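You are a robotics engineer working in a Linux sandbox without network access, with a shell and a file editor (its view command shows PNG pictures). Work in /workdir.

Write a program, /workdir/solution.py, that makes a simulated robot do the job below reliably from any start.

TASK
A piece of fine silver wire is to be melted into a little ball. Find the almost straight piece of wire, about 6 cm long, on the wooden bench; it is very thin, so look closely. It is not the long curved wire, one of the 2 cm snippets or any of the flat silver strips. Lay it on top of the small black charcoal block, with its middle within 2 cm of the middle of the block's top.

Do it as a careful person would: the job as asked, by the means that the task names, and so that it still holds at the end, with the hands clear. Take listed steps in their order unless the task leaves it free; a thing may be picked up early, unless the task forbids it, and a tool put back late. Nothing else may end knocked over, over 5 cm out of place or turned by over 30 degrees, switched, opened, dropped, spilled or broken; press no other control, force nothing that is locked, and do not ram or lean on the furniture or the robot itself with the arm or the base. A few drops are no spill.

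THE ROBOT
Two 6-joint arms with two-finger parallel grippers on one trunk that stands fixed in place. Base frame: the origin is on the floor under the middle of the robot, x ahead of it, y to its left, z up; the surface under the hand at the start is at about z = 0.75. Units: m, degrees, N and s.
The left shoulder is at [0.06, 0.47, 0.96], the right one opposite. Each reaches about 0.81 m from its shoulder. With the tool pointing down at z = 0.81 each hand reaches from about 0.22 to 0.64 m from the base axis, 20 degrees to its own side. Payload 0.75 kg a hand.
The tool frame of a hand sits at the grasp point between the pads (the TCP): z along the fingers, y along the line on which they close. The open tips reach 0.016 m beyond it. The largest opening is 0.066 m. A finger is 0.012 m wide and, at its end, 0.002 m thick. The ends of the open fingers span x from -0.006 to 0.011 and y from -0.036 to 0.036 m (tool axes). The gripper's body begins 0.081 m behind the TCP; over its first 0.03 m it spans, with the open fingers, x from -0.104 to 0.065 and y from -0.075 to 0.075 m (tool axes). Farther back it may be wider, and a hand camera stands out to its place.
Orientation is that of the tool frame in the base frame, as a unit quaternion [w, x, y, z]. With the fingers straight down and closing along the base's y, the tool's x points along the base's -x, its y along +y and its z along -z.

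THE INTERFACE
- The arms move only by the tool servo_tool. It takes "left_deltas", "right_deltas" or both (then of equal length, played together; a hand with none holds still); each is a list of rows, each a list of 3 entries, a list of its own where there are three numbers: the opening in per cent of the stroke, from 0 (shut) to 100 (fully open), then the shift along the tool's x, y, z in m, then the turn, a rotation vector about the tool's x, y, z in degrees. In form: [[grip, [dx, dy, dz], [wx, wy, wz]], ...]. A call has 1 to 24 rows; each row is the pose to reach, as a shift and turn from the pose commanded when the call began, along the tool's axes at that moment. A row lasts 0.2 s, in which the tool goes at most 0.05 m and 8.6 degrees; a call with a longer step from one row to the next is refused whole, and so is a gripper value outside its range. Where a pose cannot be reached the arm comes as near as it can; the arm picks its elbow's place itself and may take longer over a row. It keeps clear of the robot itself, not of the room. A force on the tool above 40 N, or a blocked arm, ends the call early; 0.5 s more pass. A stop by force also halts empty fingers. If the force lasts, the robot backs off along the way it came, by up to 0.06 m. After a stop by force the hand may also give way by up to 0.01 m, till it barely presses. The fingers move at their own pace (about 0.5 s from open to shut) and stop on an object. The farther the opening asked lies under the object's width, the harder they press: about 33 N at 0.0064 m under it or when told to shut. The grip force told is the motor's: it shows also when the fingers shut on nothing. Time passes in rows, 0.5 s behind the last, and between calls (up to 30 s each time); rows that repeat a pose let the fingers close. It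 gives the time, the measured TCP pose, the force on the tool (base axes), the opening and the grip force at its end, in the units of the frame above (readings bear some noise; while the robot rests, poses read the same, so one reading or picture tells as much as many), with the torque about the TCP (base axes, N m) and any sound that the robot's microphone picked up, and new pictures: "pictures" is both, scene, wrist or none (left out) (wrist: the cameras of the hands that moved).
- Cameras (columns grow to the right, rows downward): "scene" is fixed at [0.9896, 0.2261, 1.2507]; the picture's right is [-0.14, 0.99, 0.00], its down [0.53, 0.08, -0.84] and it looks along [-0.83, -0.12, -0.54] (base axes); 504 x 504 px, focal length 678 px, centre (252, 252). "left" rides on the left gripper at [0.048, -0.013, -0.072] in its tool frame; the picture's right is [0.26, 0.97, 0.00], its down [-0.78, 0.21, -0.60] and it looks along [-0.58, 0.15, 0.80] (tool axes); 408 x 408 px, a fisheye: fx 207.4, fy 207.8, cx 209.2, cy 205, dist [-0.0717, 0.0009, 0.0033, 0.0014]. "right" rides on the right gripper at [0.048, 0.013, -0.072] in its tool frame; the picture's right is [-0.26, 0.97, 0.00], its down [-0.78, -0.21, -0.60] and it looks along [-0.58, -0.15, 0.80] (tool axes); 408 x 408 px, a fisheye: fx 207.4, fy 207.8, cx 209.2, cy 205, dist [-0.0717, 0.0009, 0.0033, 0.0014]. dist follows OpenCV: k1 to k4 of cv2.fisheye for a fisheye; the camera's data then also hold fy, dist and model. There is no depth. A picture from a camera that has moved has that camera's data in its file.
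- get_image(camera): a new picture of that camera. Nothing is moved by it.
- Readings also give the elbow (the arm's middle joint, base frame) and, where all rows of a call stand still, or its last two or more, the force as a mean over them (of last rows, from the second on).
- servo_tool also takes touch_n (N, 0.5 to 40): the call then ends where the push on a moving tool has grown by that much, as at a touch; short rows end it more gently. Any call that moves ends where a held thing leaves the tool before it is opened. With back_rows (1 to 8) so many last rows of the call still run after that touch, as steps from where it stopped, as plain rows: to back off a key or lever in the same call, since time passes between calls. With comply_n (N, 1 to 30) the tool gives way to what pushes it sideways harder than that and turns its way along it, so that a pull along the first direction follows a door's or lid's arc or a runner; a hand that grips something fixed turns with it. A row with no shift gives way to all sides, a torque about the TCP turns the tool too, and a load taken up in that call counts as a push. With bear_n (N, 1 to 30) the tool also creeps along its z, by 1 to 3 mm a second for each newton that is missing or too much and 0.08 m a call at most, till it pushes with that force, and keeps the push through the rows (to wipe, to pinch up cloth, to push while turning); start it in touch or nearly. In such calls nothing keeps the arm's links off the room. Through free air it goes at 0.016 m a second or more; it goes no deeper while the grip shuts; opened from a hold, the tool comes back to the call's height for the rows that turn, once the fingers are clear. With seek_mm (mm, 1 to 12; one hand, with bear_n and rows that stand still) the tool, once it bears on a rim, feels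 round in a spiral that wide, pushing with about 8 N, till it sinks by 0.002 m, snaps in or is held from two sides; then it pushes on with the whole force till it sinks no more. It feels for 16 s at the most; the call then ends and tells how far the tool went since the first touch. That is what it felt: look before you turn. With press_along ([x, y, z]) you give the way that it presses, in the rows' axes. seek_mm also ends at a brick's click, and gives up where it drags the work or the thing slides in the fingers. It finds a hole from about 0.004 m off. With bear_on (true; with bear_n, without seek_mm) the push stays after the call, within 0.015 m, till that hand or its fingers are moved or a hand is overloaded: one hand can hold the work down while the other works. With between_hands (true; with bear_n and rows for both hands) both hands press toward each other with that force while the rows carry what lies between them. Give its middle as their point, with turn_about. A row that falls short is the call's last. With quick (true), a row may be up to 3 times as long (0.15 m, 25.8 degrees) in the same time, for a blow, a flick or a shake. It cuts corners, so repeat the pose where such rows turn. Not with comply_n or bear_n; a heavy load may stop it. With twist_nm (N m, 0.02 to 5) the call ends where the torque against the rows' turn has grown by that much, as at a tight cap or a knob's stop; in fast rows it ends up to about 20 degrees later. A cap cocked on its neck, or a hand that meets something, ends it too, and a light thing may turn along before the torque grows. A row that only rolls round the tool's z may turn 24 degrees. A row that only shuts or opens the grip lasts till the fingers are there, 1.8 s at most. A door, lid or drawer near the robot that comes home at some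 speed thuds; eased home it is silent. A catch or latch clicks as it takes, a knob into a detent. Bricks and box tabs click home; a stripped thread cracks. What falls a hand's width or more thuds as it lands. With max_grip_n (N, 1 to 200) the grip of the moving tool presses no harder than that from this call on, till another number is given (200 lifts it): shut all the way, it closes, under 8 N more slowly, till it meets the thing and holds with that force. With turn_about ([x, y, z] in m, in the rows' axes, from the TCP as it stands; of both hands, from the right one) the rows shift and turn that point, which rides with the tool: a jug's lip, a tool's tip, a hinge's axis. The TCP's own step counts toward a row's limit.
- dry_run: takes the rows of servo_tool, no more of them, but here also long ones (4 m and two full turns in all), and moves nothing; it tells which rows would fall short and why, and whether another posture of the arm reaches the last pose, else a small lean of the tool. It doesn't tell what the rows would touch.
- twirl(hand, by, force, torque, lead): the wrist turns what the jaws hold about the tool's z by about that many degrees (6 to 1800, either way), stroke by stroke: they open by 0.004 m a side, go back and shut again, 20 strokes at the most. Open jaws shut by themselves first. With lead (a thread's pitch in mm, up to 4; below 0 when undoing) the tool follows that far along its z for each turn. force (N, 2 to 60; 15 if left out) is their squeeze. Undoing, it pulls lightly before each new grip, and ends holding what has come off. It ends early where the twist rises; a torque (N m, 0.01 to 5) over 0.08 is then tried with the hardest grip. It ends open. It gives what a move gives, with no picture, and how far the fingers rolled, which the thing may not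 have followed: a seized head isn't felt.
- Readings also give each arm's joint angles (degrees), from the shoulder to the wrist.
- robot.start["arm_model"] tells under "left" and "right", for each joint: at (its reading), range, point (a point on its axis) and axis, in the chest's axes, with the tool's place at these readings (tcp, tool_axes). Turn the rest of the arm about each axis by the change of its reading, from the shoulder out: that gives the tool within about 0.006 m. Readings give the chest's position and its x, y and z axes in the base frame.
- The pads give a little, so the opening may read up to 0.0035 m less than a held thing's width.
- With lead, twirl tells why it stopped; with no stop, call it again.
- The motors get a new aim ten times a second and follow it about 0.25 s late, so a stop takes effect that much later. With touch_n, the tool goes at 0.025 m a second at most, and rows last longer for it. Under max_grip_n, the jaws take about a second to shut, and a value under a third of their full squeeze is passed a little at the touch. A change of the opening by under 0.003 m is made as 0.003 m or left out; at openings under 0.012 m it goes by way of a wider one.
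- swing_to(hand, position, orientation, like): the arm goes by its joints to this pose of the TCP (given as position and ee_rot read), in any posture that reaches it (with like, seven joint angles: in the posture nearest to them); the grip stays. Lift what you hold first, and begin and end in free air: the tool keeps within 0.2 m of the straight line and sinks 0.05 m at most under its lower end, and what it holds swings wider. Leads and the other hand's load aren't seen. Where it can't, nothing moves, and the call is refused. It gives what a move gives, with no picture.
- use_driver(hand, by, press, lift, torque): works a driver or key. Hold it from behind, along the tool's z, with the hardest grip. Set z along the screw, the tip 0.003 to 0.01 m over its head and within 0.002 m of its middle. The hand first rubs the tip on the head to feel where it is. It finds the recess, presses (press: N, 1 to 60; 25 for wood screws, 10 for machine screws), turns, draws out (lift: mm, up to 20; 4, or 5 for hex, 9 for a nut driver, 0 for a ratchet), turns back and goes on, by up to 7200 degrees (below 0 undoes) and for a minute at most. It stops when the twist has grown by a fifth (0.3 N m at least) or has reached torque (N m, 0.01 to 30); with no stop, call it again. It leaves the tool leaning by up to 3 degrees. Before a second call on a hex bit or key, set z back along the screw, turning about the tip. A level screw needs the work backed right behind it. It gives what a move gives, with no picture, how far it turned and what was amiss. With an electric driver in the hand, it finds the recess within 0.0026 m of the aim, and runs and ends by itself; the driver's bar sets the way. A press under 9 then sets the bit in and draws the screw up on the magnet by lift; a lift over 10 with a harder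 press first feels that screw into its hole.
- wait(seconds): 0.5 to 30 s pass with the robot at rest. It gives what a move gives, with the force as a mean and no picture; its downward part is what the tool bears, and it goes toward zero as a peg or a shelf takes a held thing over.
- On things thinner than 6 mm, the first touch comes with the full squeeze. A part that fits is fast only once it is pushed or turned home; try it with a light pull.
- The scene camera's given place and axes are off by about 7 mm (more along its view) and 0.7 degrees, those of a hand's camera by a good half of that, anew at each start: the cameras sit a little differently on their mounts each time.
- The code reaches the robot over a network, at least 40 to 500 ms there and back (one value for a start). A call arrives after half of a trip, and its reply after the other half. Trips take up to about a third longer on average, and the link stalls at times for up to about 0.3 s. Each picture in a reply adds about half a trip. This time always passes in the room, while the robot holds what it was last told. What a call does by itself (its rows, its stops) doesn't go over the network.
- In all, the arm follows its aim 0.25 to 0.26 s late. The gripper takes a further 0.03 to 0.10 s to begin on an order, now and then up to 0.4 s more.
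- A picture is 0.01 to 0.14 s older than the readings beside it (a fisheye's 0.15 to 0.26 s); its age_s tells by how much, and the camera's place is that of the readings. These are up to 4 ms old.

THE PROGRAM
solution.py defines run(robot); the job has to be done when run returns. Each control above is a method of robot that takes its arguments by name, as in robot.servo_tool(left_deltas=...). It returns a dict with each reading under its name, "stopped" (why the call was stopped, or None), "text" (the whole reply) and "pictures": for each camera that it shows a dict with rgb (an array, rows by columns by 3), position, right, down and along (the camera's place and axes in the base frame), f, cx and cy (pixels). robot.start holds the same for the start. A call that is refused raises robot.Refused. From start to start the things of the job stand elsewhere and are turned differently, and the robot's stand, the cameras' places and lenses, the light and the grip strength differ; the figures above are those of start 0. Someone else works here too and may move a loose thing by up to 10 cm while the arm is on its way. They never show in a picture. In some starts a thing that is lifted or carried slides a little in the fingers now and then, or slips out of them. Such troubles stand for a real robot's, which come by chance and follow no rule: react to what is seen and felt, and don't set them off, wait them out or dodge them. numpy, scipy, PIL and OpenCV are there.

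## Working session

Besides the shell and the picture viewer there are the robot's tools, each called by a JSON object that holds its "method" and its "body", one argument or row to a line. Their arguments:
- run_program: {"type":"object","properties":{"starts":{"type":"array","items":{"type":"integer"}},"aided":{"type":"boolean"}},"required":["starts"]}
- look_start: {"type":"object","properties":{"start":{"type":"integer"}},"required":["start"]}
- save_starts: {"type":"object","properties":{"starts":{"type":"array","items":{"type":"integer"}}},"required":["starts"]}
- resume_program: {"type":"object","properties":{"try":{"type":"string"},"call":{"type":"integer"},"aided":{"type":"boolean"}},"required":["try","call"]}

Start 0 reads:
clock: 0.0
left_position: [0.4325, 0.3182, 1.0439]
left_ee_rot: [-0.005, 0.001, 1.0, 0.003]
left_contact_force: [-0.9, 0.0, 0.7]
left_torque: [0.01, -0.02, 0.01]
left_finger_gap: 0.066
left_finger_force: 0.1
left_joint angles: [22.2, 8.8, 0.0, 82.0, -0.1, 90.0, 22.1]
left_elbow: [0.1571, 0.4298, 1.247]
right_position: [0.3416, -0.0915, 0.9801]
right_ee_rot: [-0.003, -0.001, 1.0, -0.005]
right_contact_force: [0.6, -0.7, -0.4]
right_torque: [0.01, 0.0, 0.03]
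right_finger_gap: 0.066
right_finger_force: 0.0
right_joint angles: [53.4, 23.9, 0.0, 71.9, 0.0, 84.9, 53.2]
right_elbow: [0.1649, -0.3289, 1.2101]
chest position: [-0.0001, 0.0001, 0.9598]
chest axes: [[1.0, 0.0, 0.0], [0.0, 1.0, 0.0], [0.0, 0.0, 1.0]]
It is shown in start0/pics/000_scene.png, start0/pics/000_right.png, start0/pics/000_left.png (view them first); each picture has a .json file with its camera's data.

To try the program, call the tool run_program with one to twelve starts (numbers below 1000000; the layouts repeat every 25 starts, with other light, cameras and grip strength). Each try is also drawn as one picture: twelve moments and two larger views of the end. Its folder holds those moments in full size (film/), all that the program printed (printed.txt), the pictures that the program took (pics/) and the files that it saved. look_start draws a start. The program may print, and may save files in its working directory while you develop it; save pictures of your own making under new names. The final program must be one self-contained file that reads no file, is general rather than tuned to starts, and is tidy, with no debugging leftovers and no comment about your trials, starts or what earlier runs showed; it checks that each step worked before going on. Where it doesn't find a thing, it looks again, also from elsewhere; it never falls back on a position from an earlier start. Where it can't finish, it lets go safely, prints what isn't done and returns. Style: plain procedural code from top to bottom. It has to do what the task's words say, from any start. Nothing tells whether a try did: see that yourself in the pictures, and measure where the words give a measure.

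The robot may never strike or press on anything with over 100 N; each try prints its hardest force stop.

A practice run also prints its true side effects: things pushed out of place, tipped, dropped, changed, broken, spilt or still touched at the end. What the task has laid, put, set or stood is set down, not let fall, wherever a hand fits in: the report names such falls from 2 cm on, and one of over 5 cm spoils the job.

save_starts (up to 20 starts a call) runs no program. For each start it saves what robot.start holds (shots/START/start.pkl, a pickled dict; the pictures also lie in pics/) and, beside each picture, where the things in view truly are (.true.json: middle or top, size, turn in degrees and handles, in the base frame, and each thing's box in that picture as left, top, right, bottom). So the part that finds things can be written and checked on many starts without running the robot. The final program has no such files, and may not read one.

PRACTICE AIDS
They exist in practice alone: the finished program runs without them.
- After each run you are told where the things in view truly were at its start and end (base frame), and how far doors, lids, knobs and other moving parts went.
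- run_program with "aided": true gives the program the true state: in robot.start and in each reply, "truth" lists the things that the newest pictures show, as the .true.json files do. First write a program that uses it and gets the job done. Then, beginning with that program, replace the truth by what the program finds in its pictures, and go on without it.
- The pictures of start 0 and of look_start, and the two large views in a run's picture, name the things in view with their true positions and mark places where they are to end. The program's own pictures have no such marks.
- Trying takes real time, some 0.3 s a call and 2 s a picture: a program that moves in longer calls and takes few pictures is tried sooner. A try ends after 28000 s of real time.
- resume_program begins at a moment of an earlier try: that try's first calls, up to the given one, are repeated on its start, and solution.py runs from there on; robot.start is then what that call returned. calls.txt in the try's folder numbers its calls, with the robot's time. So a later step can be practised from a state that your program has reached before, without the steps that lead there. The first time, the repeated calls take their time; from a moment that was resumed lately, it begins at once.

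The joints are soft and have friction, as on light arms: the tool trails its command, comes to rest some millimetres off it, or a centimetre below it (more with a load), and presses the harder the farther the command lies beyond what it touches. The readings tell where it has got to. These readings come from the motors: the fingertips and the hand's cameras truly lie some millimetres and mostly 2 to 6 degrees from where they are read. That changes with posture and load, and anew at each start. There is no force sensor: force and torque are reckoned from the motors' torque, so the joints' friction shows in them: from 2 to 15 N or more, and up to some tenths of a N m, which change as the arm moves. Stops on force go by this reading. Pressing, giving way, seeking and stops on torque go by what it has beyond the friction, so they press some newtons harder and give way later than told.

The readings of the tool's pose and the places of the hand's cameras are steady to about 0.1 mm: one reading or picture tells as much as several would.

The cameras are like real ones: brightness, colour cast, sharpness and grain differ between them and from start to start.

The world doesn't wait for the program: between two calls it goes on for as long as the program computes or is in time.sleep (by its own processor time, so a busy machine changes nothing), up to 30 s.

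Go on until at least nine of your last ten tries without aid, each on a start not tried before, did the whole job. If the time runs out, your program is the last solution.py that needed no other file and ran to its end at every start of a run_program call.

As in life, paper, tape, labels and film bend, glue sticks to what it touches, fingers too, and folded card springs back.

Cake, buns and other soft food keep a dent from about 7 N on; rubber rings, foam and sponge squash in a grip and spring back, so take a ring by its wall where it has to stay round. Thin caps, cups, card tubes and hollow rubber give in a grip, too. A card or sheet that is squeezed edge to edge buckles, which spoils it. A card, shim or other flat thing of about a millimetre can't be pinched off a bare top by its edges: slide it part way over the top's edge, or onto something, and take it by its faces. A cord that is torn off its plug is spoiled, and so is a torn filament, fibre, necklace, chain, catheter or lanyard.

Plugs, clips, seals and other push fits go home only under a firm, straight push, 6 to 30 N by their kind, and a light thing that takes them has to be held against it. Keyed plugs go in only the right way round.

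```bash
cd /workdir; ls -laR . | head -50; for f in start0/pics/*.json; do echo $f; cat $f; echo; done; nproc; free -g; python3 -V; python3 -c "import cv2, scipy, numpy; print(cv2.__version__, scipy.__version__, numpy.__version__)"
```

```text
.:
total 16
drwxr-xr-x  4 agent agent 4096 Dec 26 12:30 .
drwxr-xr-x 22 root  root  4096 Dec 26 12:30 ..
drwxr-xr-x  2 agent agent 4096 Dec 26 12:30 pics
drwxr-xr-x  3 agent agent 4096 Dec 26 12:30 start0

./pics:
total 8
drwxr-xr-x 2 agent agent 4096 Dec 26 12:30 .
drwxr-xr-x 4 agent agent 4096 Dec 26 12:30 ..

./start0:
total 12
drwxr-xr-x 3 agent agent 4096 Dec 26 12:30 .
drwxr-xr-x 4 agent agent 4096 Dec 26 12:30 ..
drwxr-xr-x 2 agent agent 4096 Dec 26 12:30 pics

./start0/pics:
total 812
drwxr-xr-x 2 agent agent   4096 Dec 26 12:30 .
drwxr-xr-x 3 agent agent   4096 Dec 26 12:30 ..
-rw-r--r-- 1 agent agent    270 Jan  1  1970 000_left.json
-rw-r--r-- 1 agent agent 230409 Jan  1  1970 000_left.png
-rw-r--r-- 1 agent agent    276 Jan  1  1970 000_right.json
-rw-r--r-- 1 agent agent 255486 Jan  1  1970 000_right.png
-rw-r--r-- 1 agent agent    196 Jan  1  1970 000_scene.json
-rw-r--r-- 1 agent agent 315510 Jan  1  1970 000_scene.png
start0/pics/000_left.json
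{"position": [0.3854, 0.3064, 1.1172], "right": [-0.2526, 0.9675, 0.007], "down": [0.7827, 0.2, 0.5894], "along": [0.5689, 0.1543, -0.8078], "f": 207.4, "cx": 209.2, "cy": 205.0, "fy": 207.8, "dist": [-0.0717, 0.0009, 0.0033, 0.0014], "model": "fisheye", "age_s": 0.233}
start0/pics/000_right.json
{"position": [0.2948, -0.0782, 1.0518], "right": [0.255, 0.9668, -0.0127], "down": [0.7799, -0.1979, 0.5937], "along": [0.5715, -0.1613, -0.8045], "f": 207.4, "cx": 209.2, "cy": 205.0, "fy": 207.8, "dist": [-0.0717, 0.0009, 0.0033, 0.0014], "model": "fisheye", "age_s": 0.244}
start0/pics/000_scene.json
{"position": [0.9896, 0.2261, 1.2507], "right": [-0.1442, 0.9895, 0.0], "down": [0.5343, 0.0779, -0.8417], "along": [-0.8329, -0.1214, -0.54], "f": 678.3, "cx": 252.0, "cy": 252.0, "age_s": 0.078}
2
               total        used        free      shared  buff/cache   available
Mem:               3           0           3           0           0           3
Swap:              0           0           0
Python 3.13.15
4.12.0 1.16.1 2.3.5
```

View /workdir/start0/pics/000_scene.png

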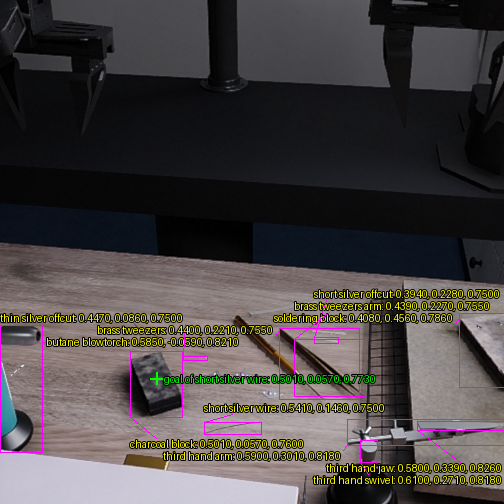

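View /workdir/start0/pics/000_right.png

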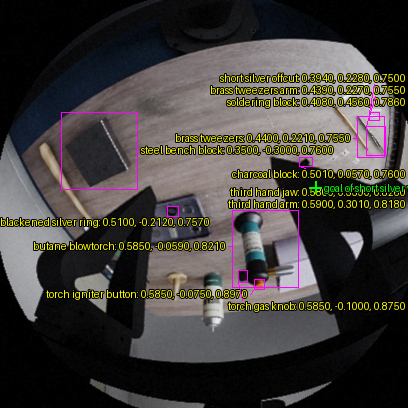

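View /workdir/start0/pics/000_left.png

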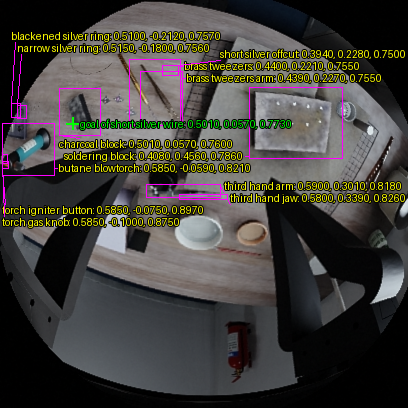

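{"method": "save_starts", "body": {
  "starts": [0,1,2,3,4,5,6,7,8,9,10,11,12,13,14]
}}

```text
shots/0: start.pkl, pics/000_scene.true.json, pics/000_right.true.json, pics/000_left.true.json
shots/1: start.pkl, pics/000_scene.true.json, pics/000_right.true.json, pics/000_left.true.json
shots/2: start.pkl, pics/000_scene.true.json, pics/000_right.true.json, pics/000_left.true.json
shots/3: start.pkl, pics/000_scene.true.json, pics/000_right.true.json, pics/000_left.true.json
shots/4: start.pkl, pics/000_scene.true.json, pics/000_right.true.json, pics/000_left.true.json
shots/5: start.pkl, pics/000_scene.true.json, pics/000_right.true.json, pics/000_left.true.json
shots/6: start.pkl, pics/000_scene.true.json, pics/000_right.true.json, pics/000_left.true.json
shots/7: start.pkl, pics/000_scene.true.json, pics/000_right.true.json, pics/000_left.true.json
shots/8: start.pkl, pics/000_scene.true.json, pics/000_right.true.json, pics/000_left.true.json
shots/9: start.pkl, pics/000_scene.true.json, pics/000_right.true.json, pics/000_left.true.json
shots/10: start.pkl, pics/000_scene.true.json, pics/000_right.true.json, pics/000_left.true.json
shots/11: start.pkl, pics/000_scene.true.json, pics/000_right.true.json, pics/000_left.true.json
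shots/12: start.pkl, pics/000_scene.true.json, pics/000_right.true.json, pics/000_left.true.json
shots/13: start.pkl, pics/000_scene.true.json, pics/000_right.true.json, pics/000_left.true.json
shots/14: start.pkl, pics/000_scene.true.json, pics/000_right.true.json, pics/000_left.true.json
```

```bash
cd /workdir; ls shots/0 shots/0/pics; cat shots/0/pics/000_scene.true.json; echo; python3 -c "
import pickle
d=pickle.load(open('shots/0/start.pkl','rb'))
for k,v in d.items():
    if k=='pictures':
        for c,p in v.items(): print(c,{a:(b if a!='rgb' else b.shape) for a,b in p.items()})
    else: print(k,repr(v))
"
```

```text
shots/0:
pics
start.pkl

shots/0/pics:
000_left.json
000_left.png
000_left.true.json
000_right.json
000_right.png
000_right.true.json
000_scene.json
000_scene.png
000_scene.true.json
{"time_s": 0.0, "things": [{"name": "short silver wire", "centre": [0.541, 0.146, 0.75], "size": [0.054, 0.024, 0.001], "yaw": -90.0, "tilt": 0, "foot_top_z": [0.75, 0.751], "box": [204, 422, 261, 434]}, {"name": "charcoal block", "centre": [0.501, 0.057, 0.76], "size": [0.07, 0.034, 0.02], "yaw": 32.0, "tilt": 0, "foot_top_z": [0.75, 0.77], "box": [130, 351, 182, 417]}, {"name": "torch igniter button", "centre": [0.585, -0.075, 0.897], "handles": [[0.585, -0.075, 0.902]], "moves": "slides", "axis": [0.0, 0.0, -1.0], "now": -0.0, "shut_open": [0.0, 0.005]}, {"name": "torch gas knob", "centre": [0.585, -0.1, 0.875], "handles": [[0.585, -0.101, 0.875]], "moves": "turns", "axis": [0.0, -1.0, 0.0], "pivot": [0.585, -0.094, 0.875], "now": 0.0, "shut_open": [0.0, 120.0]}, {"name": "third hand jaw", "centre": [0.58, 0.339, 0.826], "moves": "turns", "axis": [0.96, 0.28, 0.0], "pivot": [0.578, 0.346, 0.823], "now": -0.0, "shut_open": [0.0, 10.0], "box": [417, 421, 504, 430]},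 {"name": "third hand arm", "centre": [0.59, 0.301, 0.818], "handles": [[0.584, 0.326, 0.819]], "moves": "turns", "axis": [-0.96, -0.28, 0.0], "pivot": [0.6, 0.269, 0.819], "now": 0.0, "shut_open": [-25.0, 50.0], "box": [347, 419, 504, 445]}, {"name": "third hand swivel", "centre": [0.61, 0.271, 0.818], "moves": "turns", "axis": [0.0, 0.0, 1.0], "pivot": [0.61, 0.272, 0.816], "now": 0.0, "shut_open": [-80.0, 80.0], "box": [360, 440, 377, 462]}, {"name": "butane blowtorch", "centre": [0.585, -0.059, 0.821], "size": [0.093, 0.062, 0.143], "yaw": -90.0, "tilt": 0, "foot_top_z": [0.75, 0.893], "box": [0, 325, 42, 452]}, {"name": "soldering block", "centre": [0.408, 0.456, 0.786], "size": [0.14, 0.1, 0.013], "yaw": -69.0, "tilt": 0, "foot_top_z": [0.779, 0.792], "box": [459, 313, 504, 387]}, {"name": "narrow silver ring", "centre": [0.515, -0.18, 0.756], "size": [0.02, 0.02, 0.005], "yaw": -90.0, "tilt": 0, "foot_top_z": [0.754, 0.759]}, {"name": "brass tweezers arm", "centre": [0.439, 0.227, 0.755], "moves": "turns", "axis": [0.0, 0.0, -1.0], "pivot": [0.41, 0.193, 0.755], "now": -0.0, "shut_open": [0.0, 4.0], "box": [294, 339, 365, 396]}, {"name": "blackened silver ring", "centre": [0.51, -0.212, 0.757], "size": [0.02, 0.02, 0.007], "yaw": -90.0, "tilt": 0, "foot_top_z": [0.754, 0.761]}, {"name": "steel bench block", "centre": [0.35, -0.3, 0.76], "size": [0.1, 0.1, 0.02], "yaw": -86.0, "tilt": 0, "foot_top_z": [0.75, 0.77]}, {"name": "thin silver offcut", "centre": [0.447, 0.086, 0.75], "size": [0.026, 0.011, 0.0], "yaw": -90.0, "tilt": 0, "foot_top_z": [0.75, 0.75], "box": [183, 356, 207, 360]}, {"name": "brass tweezers", "centre": [0.44, 0.221, 0.755], "size": [0.134, 0.006, 0.01], "yaw": 46.0, "tilt": 0, "foot_top_z": [0.75, 0.76], "box": [279, 328, 359, 399]}, {"name":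 "short silver offcut", "centre": [0.394, 0.228, 0.75], "size": [0.028, 0.007, 0.0], "yaw": -90.0, "tilt": 0, "foot_top_z": [0.75, 0.75], "box": [314, 337, 338, 343]}]}
stopped None
text 'clock: 0.0\nleft_position: [0.4325, 0.3182, 1.0439]\nleft_ee_rot: [-0.005, 0.001, 1.0, 0.003]\nleft_contact_force: [-0.9, 0.0, 0.7]\nleft_torque: [0.01, -0.02, 0.01]\nleft_finger_gap: 0.066\nleft_finger_force: 0.1\nleft_joint angles: [22.2, 8.8, 0.0, 82.0, -0.1, 90.0, 22.1]\nleft_elbow: [0.1571, 0.4298, 1.247]\nright_position: [0.3416, -0.0915, 0.9801]\nright_ee_rot: [-0.003, -0.001, 1.0, -0.005]\nright_contact_force: [0.6, -0.7, -0.4]\nright_torque: [0.01, 0.0, 0.03]\nright_finger_gap: 0.066\nright_finger_force: 0.0\nright_joint angles: [53.4, 23.9, 0.0, 71.9, 0.0, 84.9, 53.2]\nright_elbow: [0.1649, -0.3289, 1.2101]\nchest position: [-0.0001, 0.0001, 0.9598]\nchest axes: [[1.0, 0.0, 0.0], [0.0, 1.0, 0.0], [0.0, 0.0, 1.0]]'
clock 0.0
left_position [0.4325, 0.3182, 1.0439]
left_ee_rot [-0.005, 0.001, 1.0, 0.003]
left_contact_force [-0.9, 0.0, 0.7]
left_torque [0.01, -0.02, 0.01]
left_finger_gap 0.066
left_finger_force 0.1
left_joint angles [22.2, 8.8, 0.0, 82.0, -0.1, 90.0, 22.1]
left_elbow [0.1571, 0.4298, 1.247]
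right_position [0.3416, -0.0915, 0.9801]
right_ee_rot [-0.003, -0.001, 1.0, -0.005]
right_contact_force [0.6, -0.7, -0.4]
right_torque [0.01, 0.0, 0.03]
right_finger_gap 0.066
right_finger_force 0.0
right_joint angles [53.4, 23.9, 0.0, 71.9, 0.0, 84.9, 53.2]
right_elbow [0.1649, -0.3289, 1.2101]
chest position [-0.0001, 0.0001, 0.9598]
chest axes [[1.0, 0.0, 0.0], [0.0, 1.0, 0.0], [0.0, 0.0, 1.0]]
scene {'position': array([0.9896, 0.2261, 1.2507]), 'right': array([-0.1442,  0.9895,  0.    ]), 'down': array([ 0.5343,  0.0779, -0.8417]), 'along': array([-0.8329, -0.1214, -0.54  ]), 'f': 678.3, 'cx': 252.0, 'cy': 252.0, 'age_s': 0.078, 'rgb': (504, 504, 3)}
right {'position': array([ 0.2948, -0.0782,  1.0518]), 'right': array([ 0.255 ,  0.9668, -0.0127]), 'down': array([ 0.7799, -0.1979,  0.5937]), 'along': array([ 0.5715, -0.1613, -0.8045]), 'f': 207.4, 'cx': 209.2, 'cy': 205.0, 'fy': 207.8, 'dist': array([-0.0717,  0.0009,  0.0033,  0.0014]), 'model': 'fisheye', 'age_s': 0.244, 'rgb': (408, 408, 3)}
left {'position': array([0.3854, 0.3064, 1.1172]), 'right': array([-0.2526,  0.9675,  0.007 ]), 'down': array([0.7827, 0.2   , 0.5894]), 'along': array([ 0.5689,  0.1543, -0.8078]), 'f': 207.4, 'cx': 209.2, 'cy': 205.0, 'fy': 207.8, 'dist': array([-0.0717,  0.0009,  0.0033,  0.0014]), 'model': 'fisheye', 'age_s': 0.233, 'rgb': (408, 408, 3)}
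arm_model {'left': {'at': [22.2, 8.79, 0.0, 81.96, -0.06, 89.96, 22.06], 'range': [[-175.0, 175.0], [-104.0, 70.0], [0.0, 0.0], [2.0, 178.0], [-175.0, 175.0], [-105.0, 126.0], [-175.0, 175.0]], 'point': [[0.06, 0.47, -0.0481], [0.06, 0.47, 0.0], [0.06, 0.47, 0.0], [0.1569, 0.4304, 0.2874], [0.3421, 0.3549, 0.2848], [0.4346, 0.3171, 0.2835], [0.4335, 0.3177, 0.1787]], 'axis': [[0.0, 0.0, -1.0], [0.3779, 0.9258, 0.0], [0.0, 0.0, 0.0], [0.3779, 0.9258, 0.0], [-0.9258, 0.3779, 0.0131], [0.3779, 0.9258, 0.001], [0.0111, -0.0056, 0.9999]], 'slides': [False, False, False, False, False, False, False], 'tcp': [0.4325, 0.3182, 0.0837], 'tool_axes': [[-0.9999, 0.0017, 0.0103], [0.0018, 1.0, 0.0055], [-0.0103, 0.0056, -0.9999]]}, 'right': {'at': [53.37, 23.89, 0.0, 71.92, -0.01, 84.93, 53.19], 'range': [[-175.0, 175.0], [-104.0, 70.0], [0.0, 0.0], [2.0, 178.0], [-175.0, 175.0], [-105.0, 126.0], [-175.0, 175.0]], 'point': [[0.06, -0.47, -0.048], [0.06, -0.47, 0.0], [0.06, -0.47, 0.0], [0.165, -0.3288, 0.2502], [0.2837, -0.1691, 0.2299], [0.3431, -0.0893, 0.2198], [0.3423, -0.0904, 0.1151]], 'axis': [[0.0, 0.0, 1.0], [-0.8025, 0.5967, 0.0], [0.0, 0.0, 0.0], [-0.8025, 0.5967, 0.0], [0.5936, 0.7984, -0.1012], [-0.8025, 0.5967, -0.0001], [-0.0076, -0.0105, -0.9999]], 'slides': [False, False, False, False, False, False, False], 'tcp': [0.3416, -0.0914, 0.0201], 'tool_axes': [[-1.0, -0.0023, 0.0068], [-0.0023, 0.9999, -0.0104], [-0.0068, -0.0105, -0.9999]]}}
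```

```bash
cd /workdir; mkdir -p tmp; cat > tools.py <<'E'
import json,pickle,numpy as np,cv2
def truth(s):
    out={}
    for c in ['scene','left','right']:
        for t in json.load(open(f'shots/{s}/pics/000_{c}.true.json'))['things']:
            out.setdefault(t['name'],t)
    return out
def load(s): return pickle.load(open(f'shots/{s}/start.pkl','rb'))
def save(n,rgb): cv2.imwrite(n,np.ascontiguousarray(rgb[...,::-1]) if rgb.ndim==3 else rgb)
E
python3 -c "
from tools import *
for s in range(15):
    t=truth(s); d=load(s)
    print(s,d['left_position'],d['right_position'],d['chest position'],d['scene']['position'])
    for n in t:
        if 'wire' in n or 'charcoal' in n or 'offcut' in n or n=='brass tweezers' or 'blowtorch' in n or 'third hand arm' in n: print('    ',n,t[n]['centre'],t[n].get('size'),t[n].get('yaw'),t[n].get('foot_top_z'))
d=load(0)
save('tmp/a.png',cv2.resize(d['scene']['rgb'][230:],None,fx=3,fy=3,interpolation=cv2.INTER_CUBIC))
save('tmp/b.png',cv2.resize(d['left']['rgb'],None,fx=3,fy=3,interpolation=cv2.INTER_CUBIC))
"
```

```text
Traceback (most recent call last):
  File "<string>", line 5, in <module>
    print(s,d['left_position'],d['right_position'],d['chest position'],d['scene']['position'])
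                                                                       ~^^^^^^^^^
KeyError: 'scene'
```

View /workdir/tmp/a.png

```text
The path /workdir/tmp/a.png does not exist. Please provide a valid path.
```

View /workdir/tmp/b.png

```text
The path /workdir/tmp/b.png does not exist. Please provide a valid path.
```

```bash
cd /workdir; python3 -c "
from tools import *
for s in range(15):
    t=truth(s); d=load(s)
    print(s,d['left_position'],d['right_position'],d['chest position'],d['pictures']['scene']['position'])
    for n in t:
        if 'wire' in n or 'charcoal' in n or 'offcut' in n or n=='brass tweezers' or 'blowtorch' in n or 'third hand arm' in n: print('    ',n,t[n]['centre'],t[n].get('size'),t[n].get('yaw'),t[n].get('foot_top_z'))
d=load(0)['pictures']
save('tmp/a.png',cv2.resize(d['scene']['rgb'][230:],None,fx=3,fy=3,interpolation=cv2.INTER_CUBIC))
save('tmp/b.png',cv2.resize(d['left']['rgb'],None,fx=3,fy=3,interpolation=cv2.INTER_CUBIC))
"
```

```text
0 [0.4325, 0.3182, 1.0439] [0.3416, -0.0915, 0.9801] [-0.0001, 0.0001, 0.9598] [0.9896 0.2261 1.2507]
     short silver wire [0.541, 0.146, 0.75] [0.054, 0.024, 0.001] -90.0 [0.75, 0.751]
     charcoal block [0.501, 0.057, 0.76] [0.07, 0.034, 0.02] 32.0 [0.75, 0.77]
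     third hand arm [0.59, 0.301, 0.818] None None None
     butane blowtorch [0.585, -0.059, 0.821] [0.093, 0.062, 0.143] -90.0 [0.75, 0.893]
     thin silver offcut [0.447, 0.086, 0.75] [0.026, 0.011, 0.0] -90.0 [0.75, 0.75]
     brass tweezers [0.44, 0.221, 0.755] [0.134, 0.006, 0.01] 46.0 [0.75, 0.76]
     short silver offcut [0.394, 0.228, 0.75] [0.028, 0.007, 0.0] -90.0 [0.75, 0.75]
1 [0.3619, 0.2876, 1.0435] [0.3459, -0.0755, 0.991] [0.0001, -0.0002, 0.9601] [0.803  0.182  1.5026]
     charcoal block [0.568, 0.169, 0.76] [0.07, 0.034, 0.02] 11.0 [0.75, 0.77]
     butane blowtorch [0.585, -0.059, 0.821] [0.093, 0.062, 0.143] -90.0 [0.75, 0.893]
     long silver offcut [0.38, 0.231, 0.75] [0.039, 0.004, 0.0] -90.0 [0.75, 0.75]
     short silver offcut [0.394, 0.228, 0.75] [0.028, 0.007, 0.0] -90.0 [0.75, 0.75]
     brass tweezers [0.44, 0.221, 0.755] [0.134, 0.006, 0.01] 46.0 [0.75, 0.76]
2 [0.4635, 0.315, 0.9711] [0.3449, -0.0787, 1.0132] [0.0001, -0.0001, 0.9599] [0.7994 0.0489 1.4459]
     short silver wire [0.354, 0.12, 0.75] [0.054, 0.024, 0.001] -90.0 [0.75, 0.751]
     charcoal block [0.488, 0.017, 0.76] [0.07, 0.034, 0.02] -32.0 [0.75, 0.77]
     third hand arm [0.59, 0.301, 0.818] None None None
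     brass tweezers [0.44, 0.221, 0.755] [0.134, 0.006, 0.01] 46.0 [0.75, 0.76]
     short silver offcut [0.394, 0.228, 0.75] [0.028, 0.007, 0.0] -90.0 [0.75, 0.75]
     long silver offcut [0.38, 0.231, 0.75] [0.039, 0.004, 0.0] -90.0 [0.75, 0.75]
     wire rack [0.443, 0.476, 0.757] [0.406, 0.265, 0.014] -90.0 [0.75, 0.764]
3 [0.3466, 0.2342, 0.9678] [0.3393, -0.101, 1.0011] [0.0001, -0.0001, 0.96] [ 0.7579 -0.3827  1.3704]
     short silver wire [0.345, -0.005, 0.75] [0.054, 0.024, 0.001] -90.0 [0.75, 0.751]
     charcoal block [0.613, 0.098, 0.76] [0.07, 0.034, 0.02] 179.0 [0.75, 0.77]
     long silver offcut [0.38, 0.231, 0.75] [0.039, 0.004, 0.0] -90.0 [0.75, 0.75]
     short silver offcut [0.394, 0.228, 0.75] [0.028, 0.007, 0.0] -90.0 [0.75, 0.75]
     brass tweezers [0.44, 0.221, 0.755] [0.134, 0.006, 0.01] 46.0 [0.75, 0.76]
4 [0.3843, 0.2627, 1.0093] [0.3387, -0.1027, 1.0375] [-0.0001, 0.0002, 0.96] [0.8826 0.4084 1.3404]
     charcoal block [0.593, 0.199, 0.76] [0.07, 0.034, 0.02] -160.0 [0.75, 0.77]
     brass tweezers [0.44, 0.271, 0.755] [0.134, 0.006, 0.01] 46.0 [0.75, 0.76]
     short silver offcut [0.394, 0.278, 0.75] [0.028, 0.007, 0.0] -90.0 [0.75, 0.75]
     long silver offcut [0.38, 0.281, 0.75] [0.039, 0.004, 0.0] -90.0 [0.75, 0.75]
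     third hand arm [0.59, 0.351, 0.818] None None None
     thin silver offcut [0.447, 0.136, 0.75] [0.026, 0.011, 0.0] -90.0 [0.75, 0.75]
5 [0.4088, 0.2565, 0.9518] [0.2812, -0.0698, 1.0201] [-0.0, -0.0, 0.96] [0.0034 0.3663 1.4259]
     charcoal block [0.529, 0.084, 0.76] [0.07, 0.034, 0.02] -25.0 [0.75, 0.77]
     brass tweezers [0.44, 0.271, 0.755] [0.134, 0.006, 0.01] 46.0 [0.75, 0.76]
     short silver offcut [0.394, 0.278, 0.75] [0.028, 0.007, 0.0] -90.0 [0.75, 0.75]
     long silver offcut [0.38, 0.281, 0.75] [0.039, 0.004, 0.0] -90.0 [0.75, 0.75]
     thin silver offcut [0.447, 0.136, 0.75] [0.026, 0.011, 0.0] -90.0 [0.75, 0.75]
     third hand arm [0.59, 0.351, 0.818] None None None
6 [0.3684, 0.2511, 0.9728] [0.3501, -0.0477, 0.9574] [-0.0002, 0.0, 0.96] [ 0.8049 -0.2105  1.2978]
     short silver wire [0.437, 0.131, 0.75] [0.054, 0.024, 0.001] -90.0 [0.75, 0.751]
     charcoal block [0.522, 0.137, 0.76] [0.07, 0.034, 0.02] 95.0 [0.75, 0.77]
     third long silver wire bend [0.394, 0.0, 0.75] None None None
     long silver offcut [0.38, 0.231, 0.75] [0.039, 0.004, 0.0] -90.0 [0.75, 0.75]
     short silver offcut [0.394, 0.228, 0.75] [0.028, 0.007, 0.0] -90.0 [0.75, 0.75]
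     second long silver wire bend [0.415, 0.029, 0.75] None None None
     brass tweezers [0.44, 0.221, 0.755] [0.134, 0.006, 0.01] 46.0 [0.75, 0.76]
7 [0.3925, 0.4237, 0.9664] [0.2893, -0.0053, 0.9855] [-0.0, 0.0, 0.96] [0.7659 0.2699 1.4565]
     short silver wire [0.337, 0.201, 0.75] [0.054, 0.024, 0.001] -90.0 [0.75, 0.751]
     charcoal block [0.495, 0.158, 0.76] [0.07, 0.034, 0.02] 25.0 [0.75, 0.77]
     long silver offcut [0.38, 0.331, 0.75] [0.039, 0.004, 0.0] -90.0 [0.75, 0.75]
     short silver offcut [0.394, 0.328, 0.75] [0.028, 0.007, 0.0] -90.0 [0.75, 0.75]
     brass tweezers [0.44, 0.321, 0.755] [0.134, 0.006, 0.01] 46.0 [0.75, 0.76]
     third hand arm [0.59, 0.401, 0.818] None None None
     wire rack [0.443, 0.576, 0.757] [0.406, 0.265, 0.014] -90.0 [0.75, 0.764]
8 [0.3632, 0.2661, 1.0476] [0.3491, -0.0556, 0.9933] [-0.0, -0.0001, 0.9599] [ 0.8611 -0.2813  1.2944]
     short silver wire [0.518, 0.155, 0.75] [0.054, 0.024, 0.001] -90.0 [0.75, 0.751]
     charcoal block [0.606, 0.094, 0.76] [0.07, 0.034, 0.02] -169.0 [0.75, 0.77]
     butane blowtorch [0.585, -0.059, 0.821] [0.093, 0.062, 0.143] -90.0 [0.75, 0.893]
     thin silver offcut [0.447, 0.086, 0.75] [0.026, 0.011, 0.0] -90.0 [0.75, 0.75]
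     long silver offcut [0.38, 0.231, 0.75] [0.039, 0.004, 0.0] -90.0 [0.75, 0.75]
     short silver offcut [0.394, 0.228, 0.75] [0.028, 0.007, 0.0] -90.0 [0.75, 0.75]
     brass tweezers [0.44, 0.221, 0.755] [0.134, 0.006, 0.01] 46.0 [0.75, 0.76]
9 [0.4251, 0.2675, 1.0172] [0.3934, -0.1412, 0.9496] [-0.0002, -0.0, 0.96] [0.7675 0.4815 1.3346]
     short silver wire [0.52, 0.035, 0.75] [0.054, 0.024, 0.001] -90.0 [0.75, 0.751]
     charcoal block [0.595, 0.082, 0.76] [0.07, 0.034, 0.02] -176.0 [0.75, 0.77]
     brass tweezers [0.44, 0.271, 0.755] [0.134, 0.006, 0.01] 46.0 [0.75, 0.76]
     butane blowtorch [0.585, -0.009, 0.821] [0.093, 0.062, 0.143] -90.0 [0.75, 0.893]
     third hand arm [0.59, 0.351, 0.818] None None None
10 [0.3762, 0.3121, 1.0318] [0.3525, -0.0311, 1.0085] [-0.0, 0.0001, 0.9598] [0.7071 0.3962 1.4417]
     short silver wire [0.404, 0.121, 0.75] [0.054, 0.024, 0.001] -90.0 [0.75, 0.751]
     charcoal block [0.537, 0.136, 0.76] [0.07, 0.034, 0.02] -84.0 [0.75, 0.77]
     long silver offcut [0.38, 0.281, 0.75] [0.039, 0.004, 0.0] -90.0 [0.75, 0.75]
     short silver offcut [0.394, 0.278, 0.75] [0.028, 0.007, 0.0] -90.0 [0.75, 0.75]
     brass tweezers [0.44, 0.271, 0.755] [0.134, 0.006, 0.01] 46.0 [0.75, 0.76]
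     butane blowtorch [0.585, -0.009, 0.821] [0.093, 0.062, 0.143] -90.0 [0.75, 0.893]
     third hand arm [0.59, 0.351, 0.818] None None None
11 [0.3572, 0.2179, 1.0279] [0.3395, -0.1012, 1.0292] [-0.0001, 0.0001, 0.9601] [0.835  0.2557 1.4133]
     short silver wire [0.446, 0.06, 0.75] [0.054, 0.024, 0.001] -90.0 [0.75, 0.751]
     charcoal block [0.578, 0.056, 0.76] [0.07, 0.034, 0.02] 2.0 [0.75, 0.77]
     long silver offcut [0.38, 0.231, 0.75] [0.039, 0.004, 0.0] -90.0 [0.75, 0.75]
     short silver offcut [0.394, 0.228, 0.75] [0.028, 0.007, 0.0] -90.0 [0.75, 0.75]
     brass tweezers [0.44, 0.221, 0.755] [0.134, 0.006, 0.01] 46.0 [0.75, 0.76]
12 [0.3723, 0.1903, 1.0142] [0.343, -0.0862, 0.9693] [0.0, -0.0001, 0.9599] [0.737  0.0785 1.4201]
     short silver wire [0.406, 0.024, 0.751] [0.054, 0.024, 0.001] -89.0 [0.743, 0.759]
     charcoal block [0.457, 0.107, 0.76] [0.07, 0.034, 0.02] -120.0 [0.75, 0.77]
     brass tweezers [0.44, 0.271, 0.755] [0.134, 0.006, 0.01] 46.0 [0.75, 0.76]
     first long silver wire bend [0.418, 0.114, 0.75] None None None
13 [0.36, 0.3093, 0.9941] [0.3494, -0.0563, 0.9986] [0.0001, 0.0, 0.96] [0.849 0.437 1.403]
     short silver wire [0.422, 0.091, 0.75] [0.054, 0.024, 0.001] -90.0 [0.75, 0.751]
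     charcoal block [0.629, 0.174, 0.76] [0.07, 0.034, 0.02] -11.0 [0.75, 0.77]
     long silver offcut [0.43, 0.281, 0.75] [0.039, 0.004, 0.0] -90.0 [0.75, 0.75]
     short silver offcut [0.444, 0.278, 0.75] [0.028, 0.007, 0.0] -90.0 [0.75, 0.75]
     brass tweezers [0.49, 0.271, 0.755] [0.134, 0.006, 0.01] 46.0 [0.75, 0.76]
14 [0.3715, 0.3312, 1.0249] [0.3527, -0.0269, 0.9534] [0.0001, -0.0001, 0.9601] [1.1637 0.3409 1.5884]
     charcoal block [0.557, 0.162, 0.76] [0.07, 0.034, 0.02] -11.0 [0.75, 0.77]
     butane blowtorch [0.585, -0.059, 0.821] [0.093, 0.062, 0.143] -90.0 [0.75, 0.893]
     long silver offcut [0.38, 0.231, 0.75] [0.039, 0.004, 0.0] -90.0 [0.75, 0.75]
     short silver offcut [0.394, 0.228, 0.75] [0.028, 0.007, 0.0] -90.0 [0.75, 0.75]
```

View /workdir/tmp/a.png

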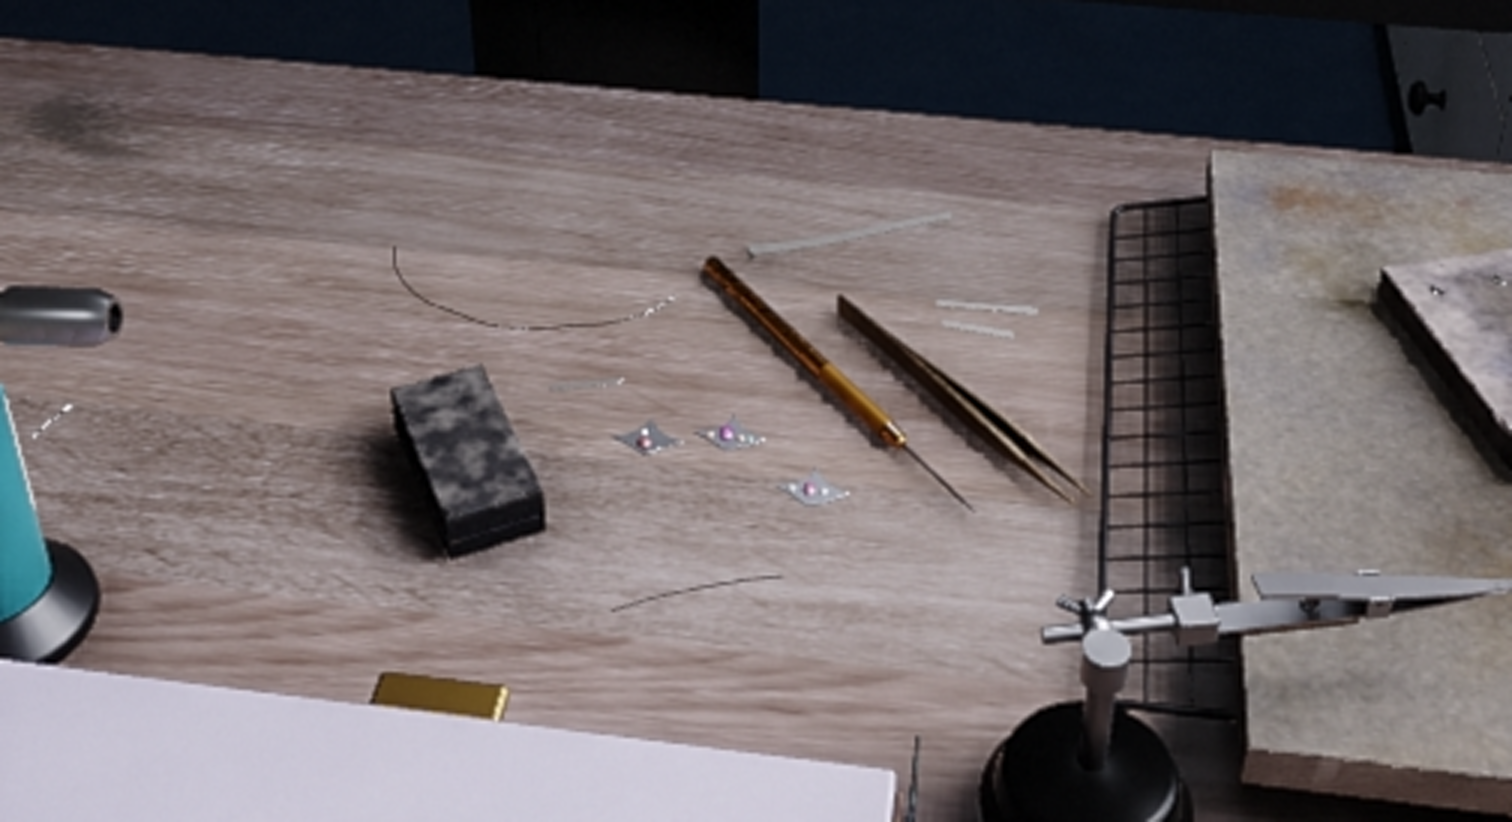

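View /workdir/tmp/b.png

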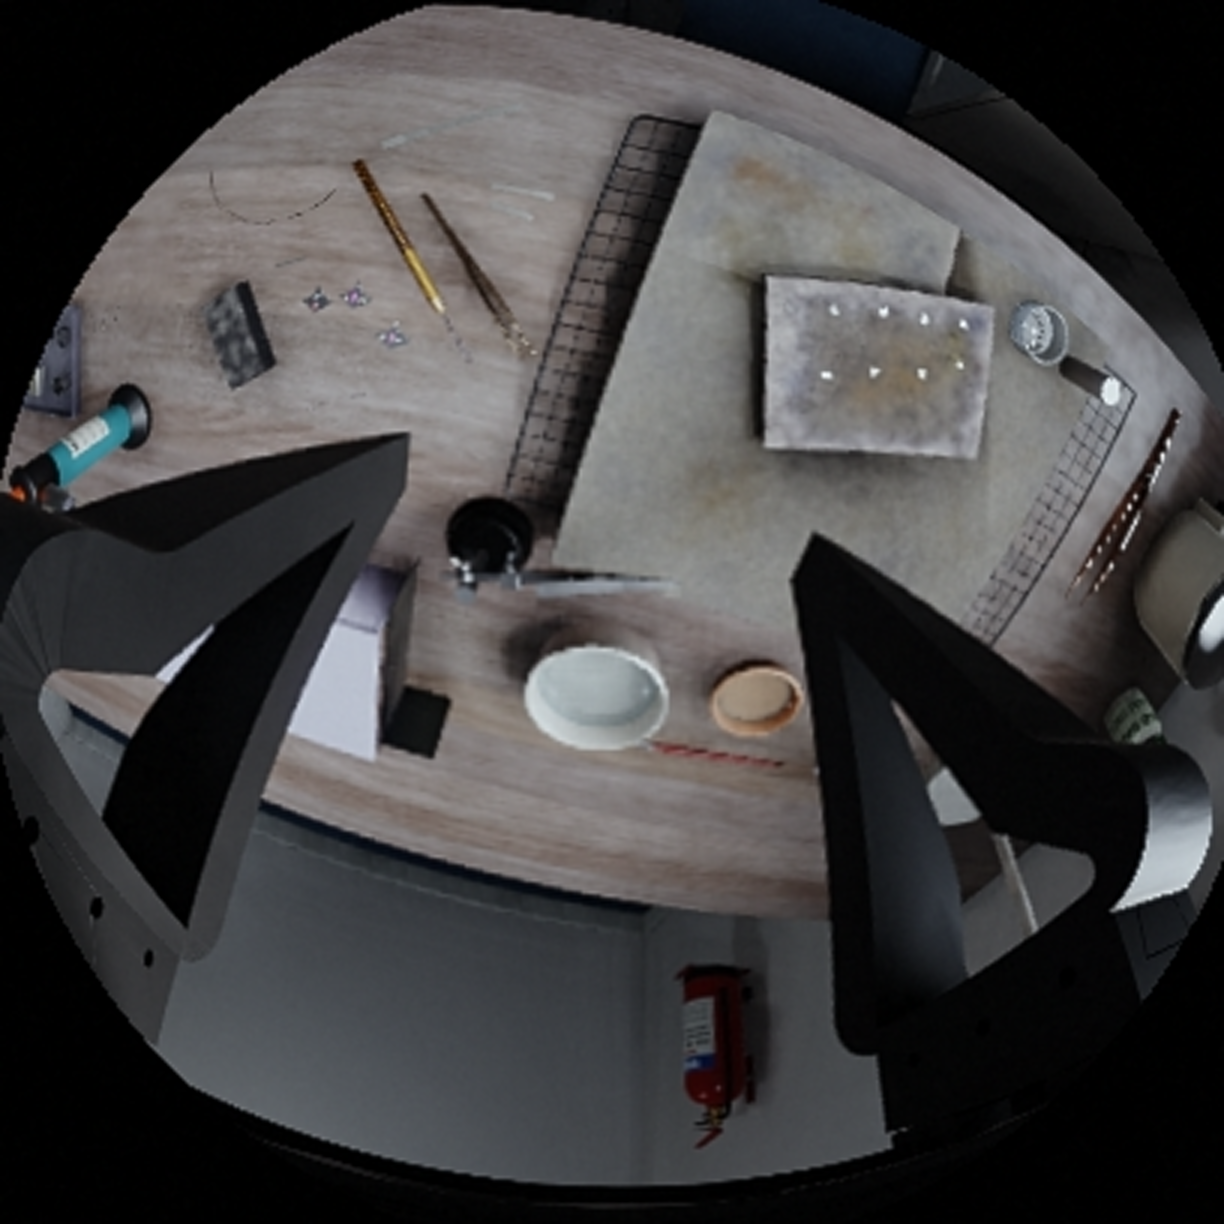

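```bash
cd /workdir; python3 -c "
from tools import *
for k,ss in enumerate([range(1,7),range(7,13),[13,14]]):
    ims=[load(s)['pictures']['scene']['rgb'].copy() for s in ss]
    for i,s in zip(ims,ss): cv2.putText(i,str(s),(5,20),0,0.7,(255,255,0),2)
    while len(ims)<6: ims.append(ims[0]*0)
    save(f'tmp/m{k}.png',np.vstack([np.hstack(ims[:3]),np.hstack(ims[3:])]))
"
```

```text
(no output)
```

View /workdir/tmp/m0.png

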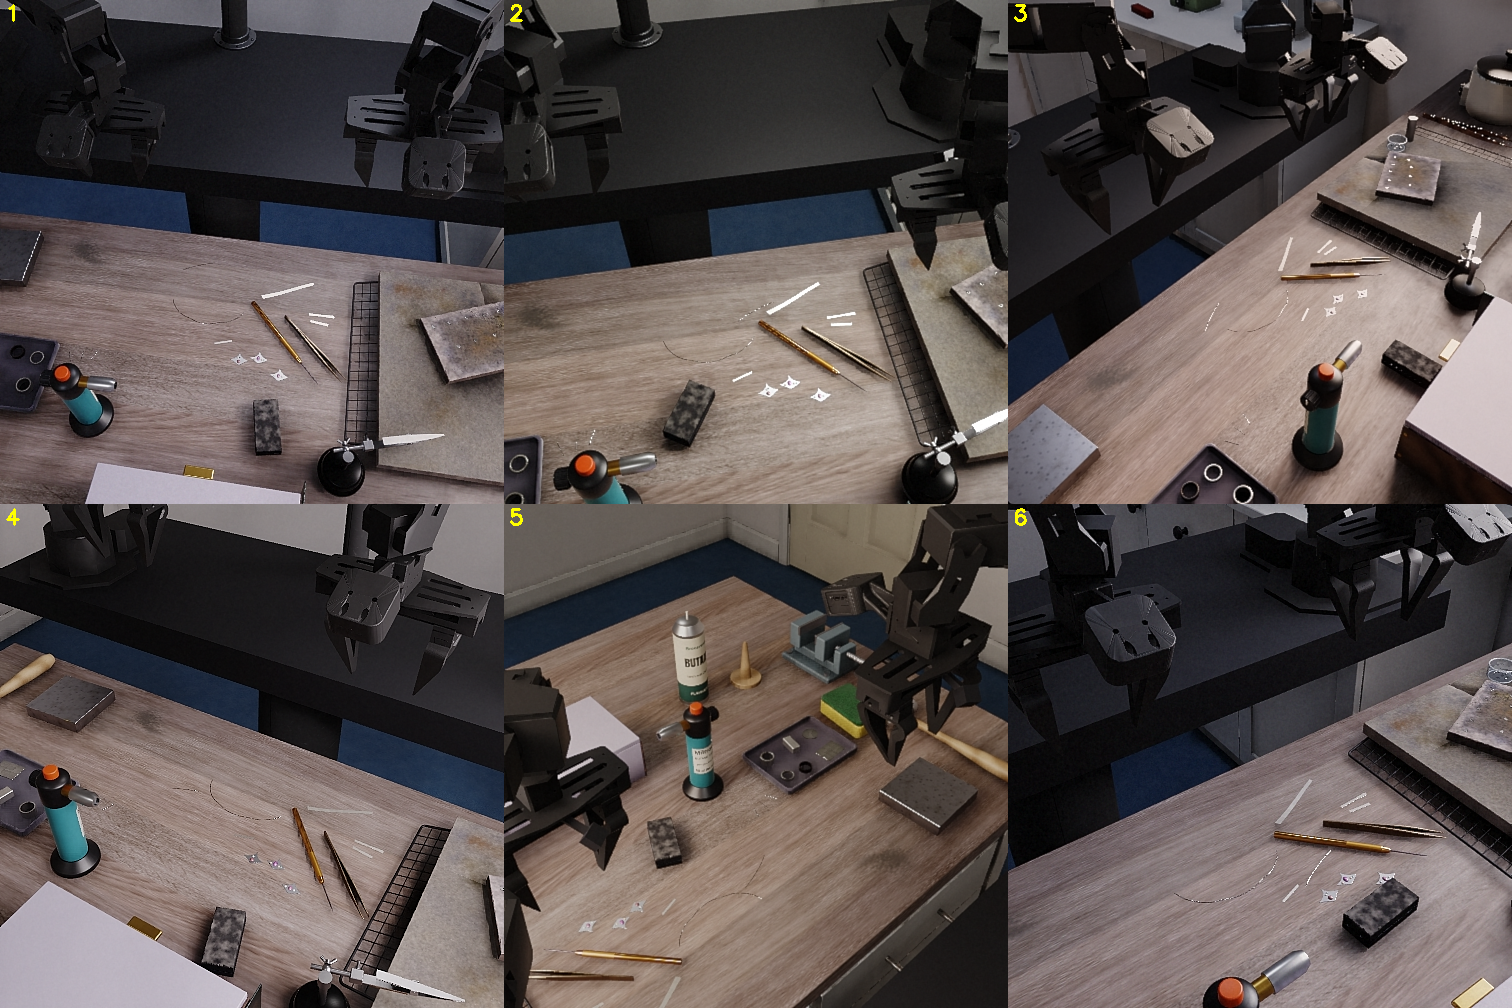

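View /workdir/tmp/m1.png

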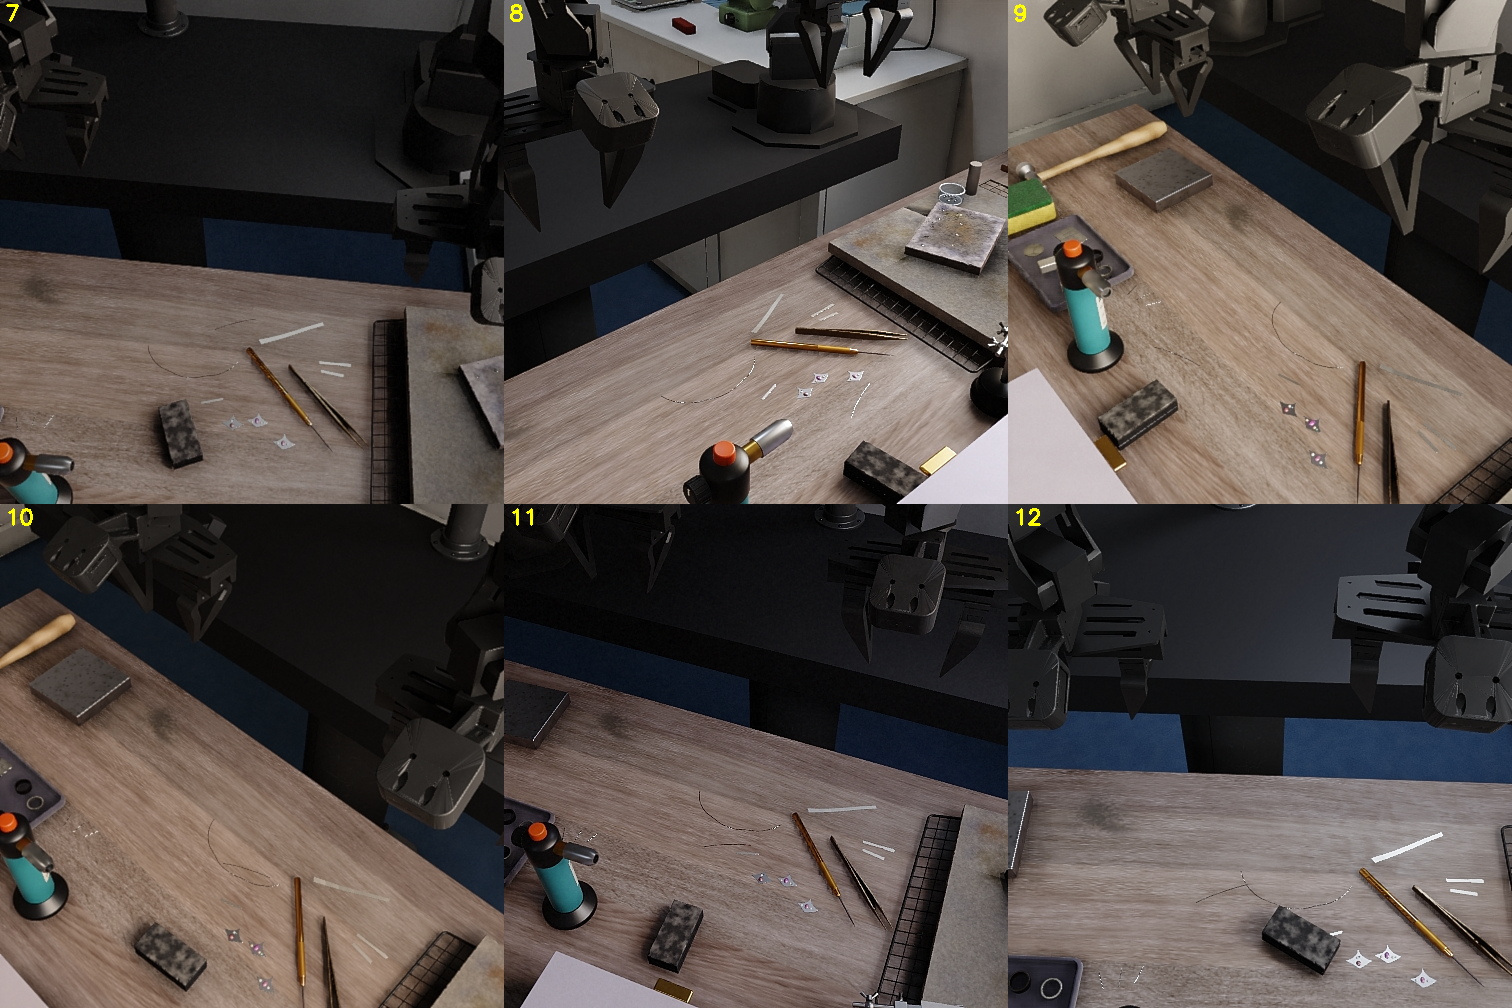

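```bash
cd /workdir; cat >> tools.py <<'E'
def project(p,P):
    P=np.asarray(P,float); d=P-p['position']
    x=d@p['right']; y=d@p['down']; z=d@p['along']
    if p.get('model')=='fisheye':
        r=np.hypot(x,y)+1e-12; th=np.arctan2(r,z); k=p['dist']; t2=th*th
        td=th*(1+t2*(k[0]+t2*(k[1]+t2*(k[2]+t2*k[3]))))
        return p['cx']+p['f']*td*x/r, p['cy']+p['fy']*td*y/r
    return p['cx']+p['f']*x/z, p['cy']+p.get('fy',p['f'])*y/z
def top(p,x0,x1,y0,y1,res,z=0.75):
    X,Y=np.meshgrid(np.arange(x1,x0,-res),np.arange(y1,y0,-res),indexing='ij')
    u,v=project(p,np.dstack([X,Y,X*0+z]))
    return cv2.remap(p['rgb'],(u-.5).astype('f4'),(v-.5).astype('f4'),cv2.INTER_CUBIC)
E
python3 -c "
from tools import *
for k,ss in enumerate([[1,4,5,9],[10,12,13,14]]):
    ims=[top(load(s)['pictures']['scene'],0.3,0.62,-0.1,0.28,0.0005) for s in ss]
    for i,s in zip(ims,ss): cv2.putText(i,str(s),(5,20),0,0.7,(255,255,0),2)
    save(f'tmp/m{k}.png',np.vstack([np.hstack(ims[:2]),np.hstack(ims[2:])]))
"
```

```text
(no output)
```

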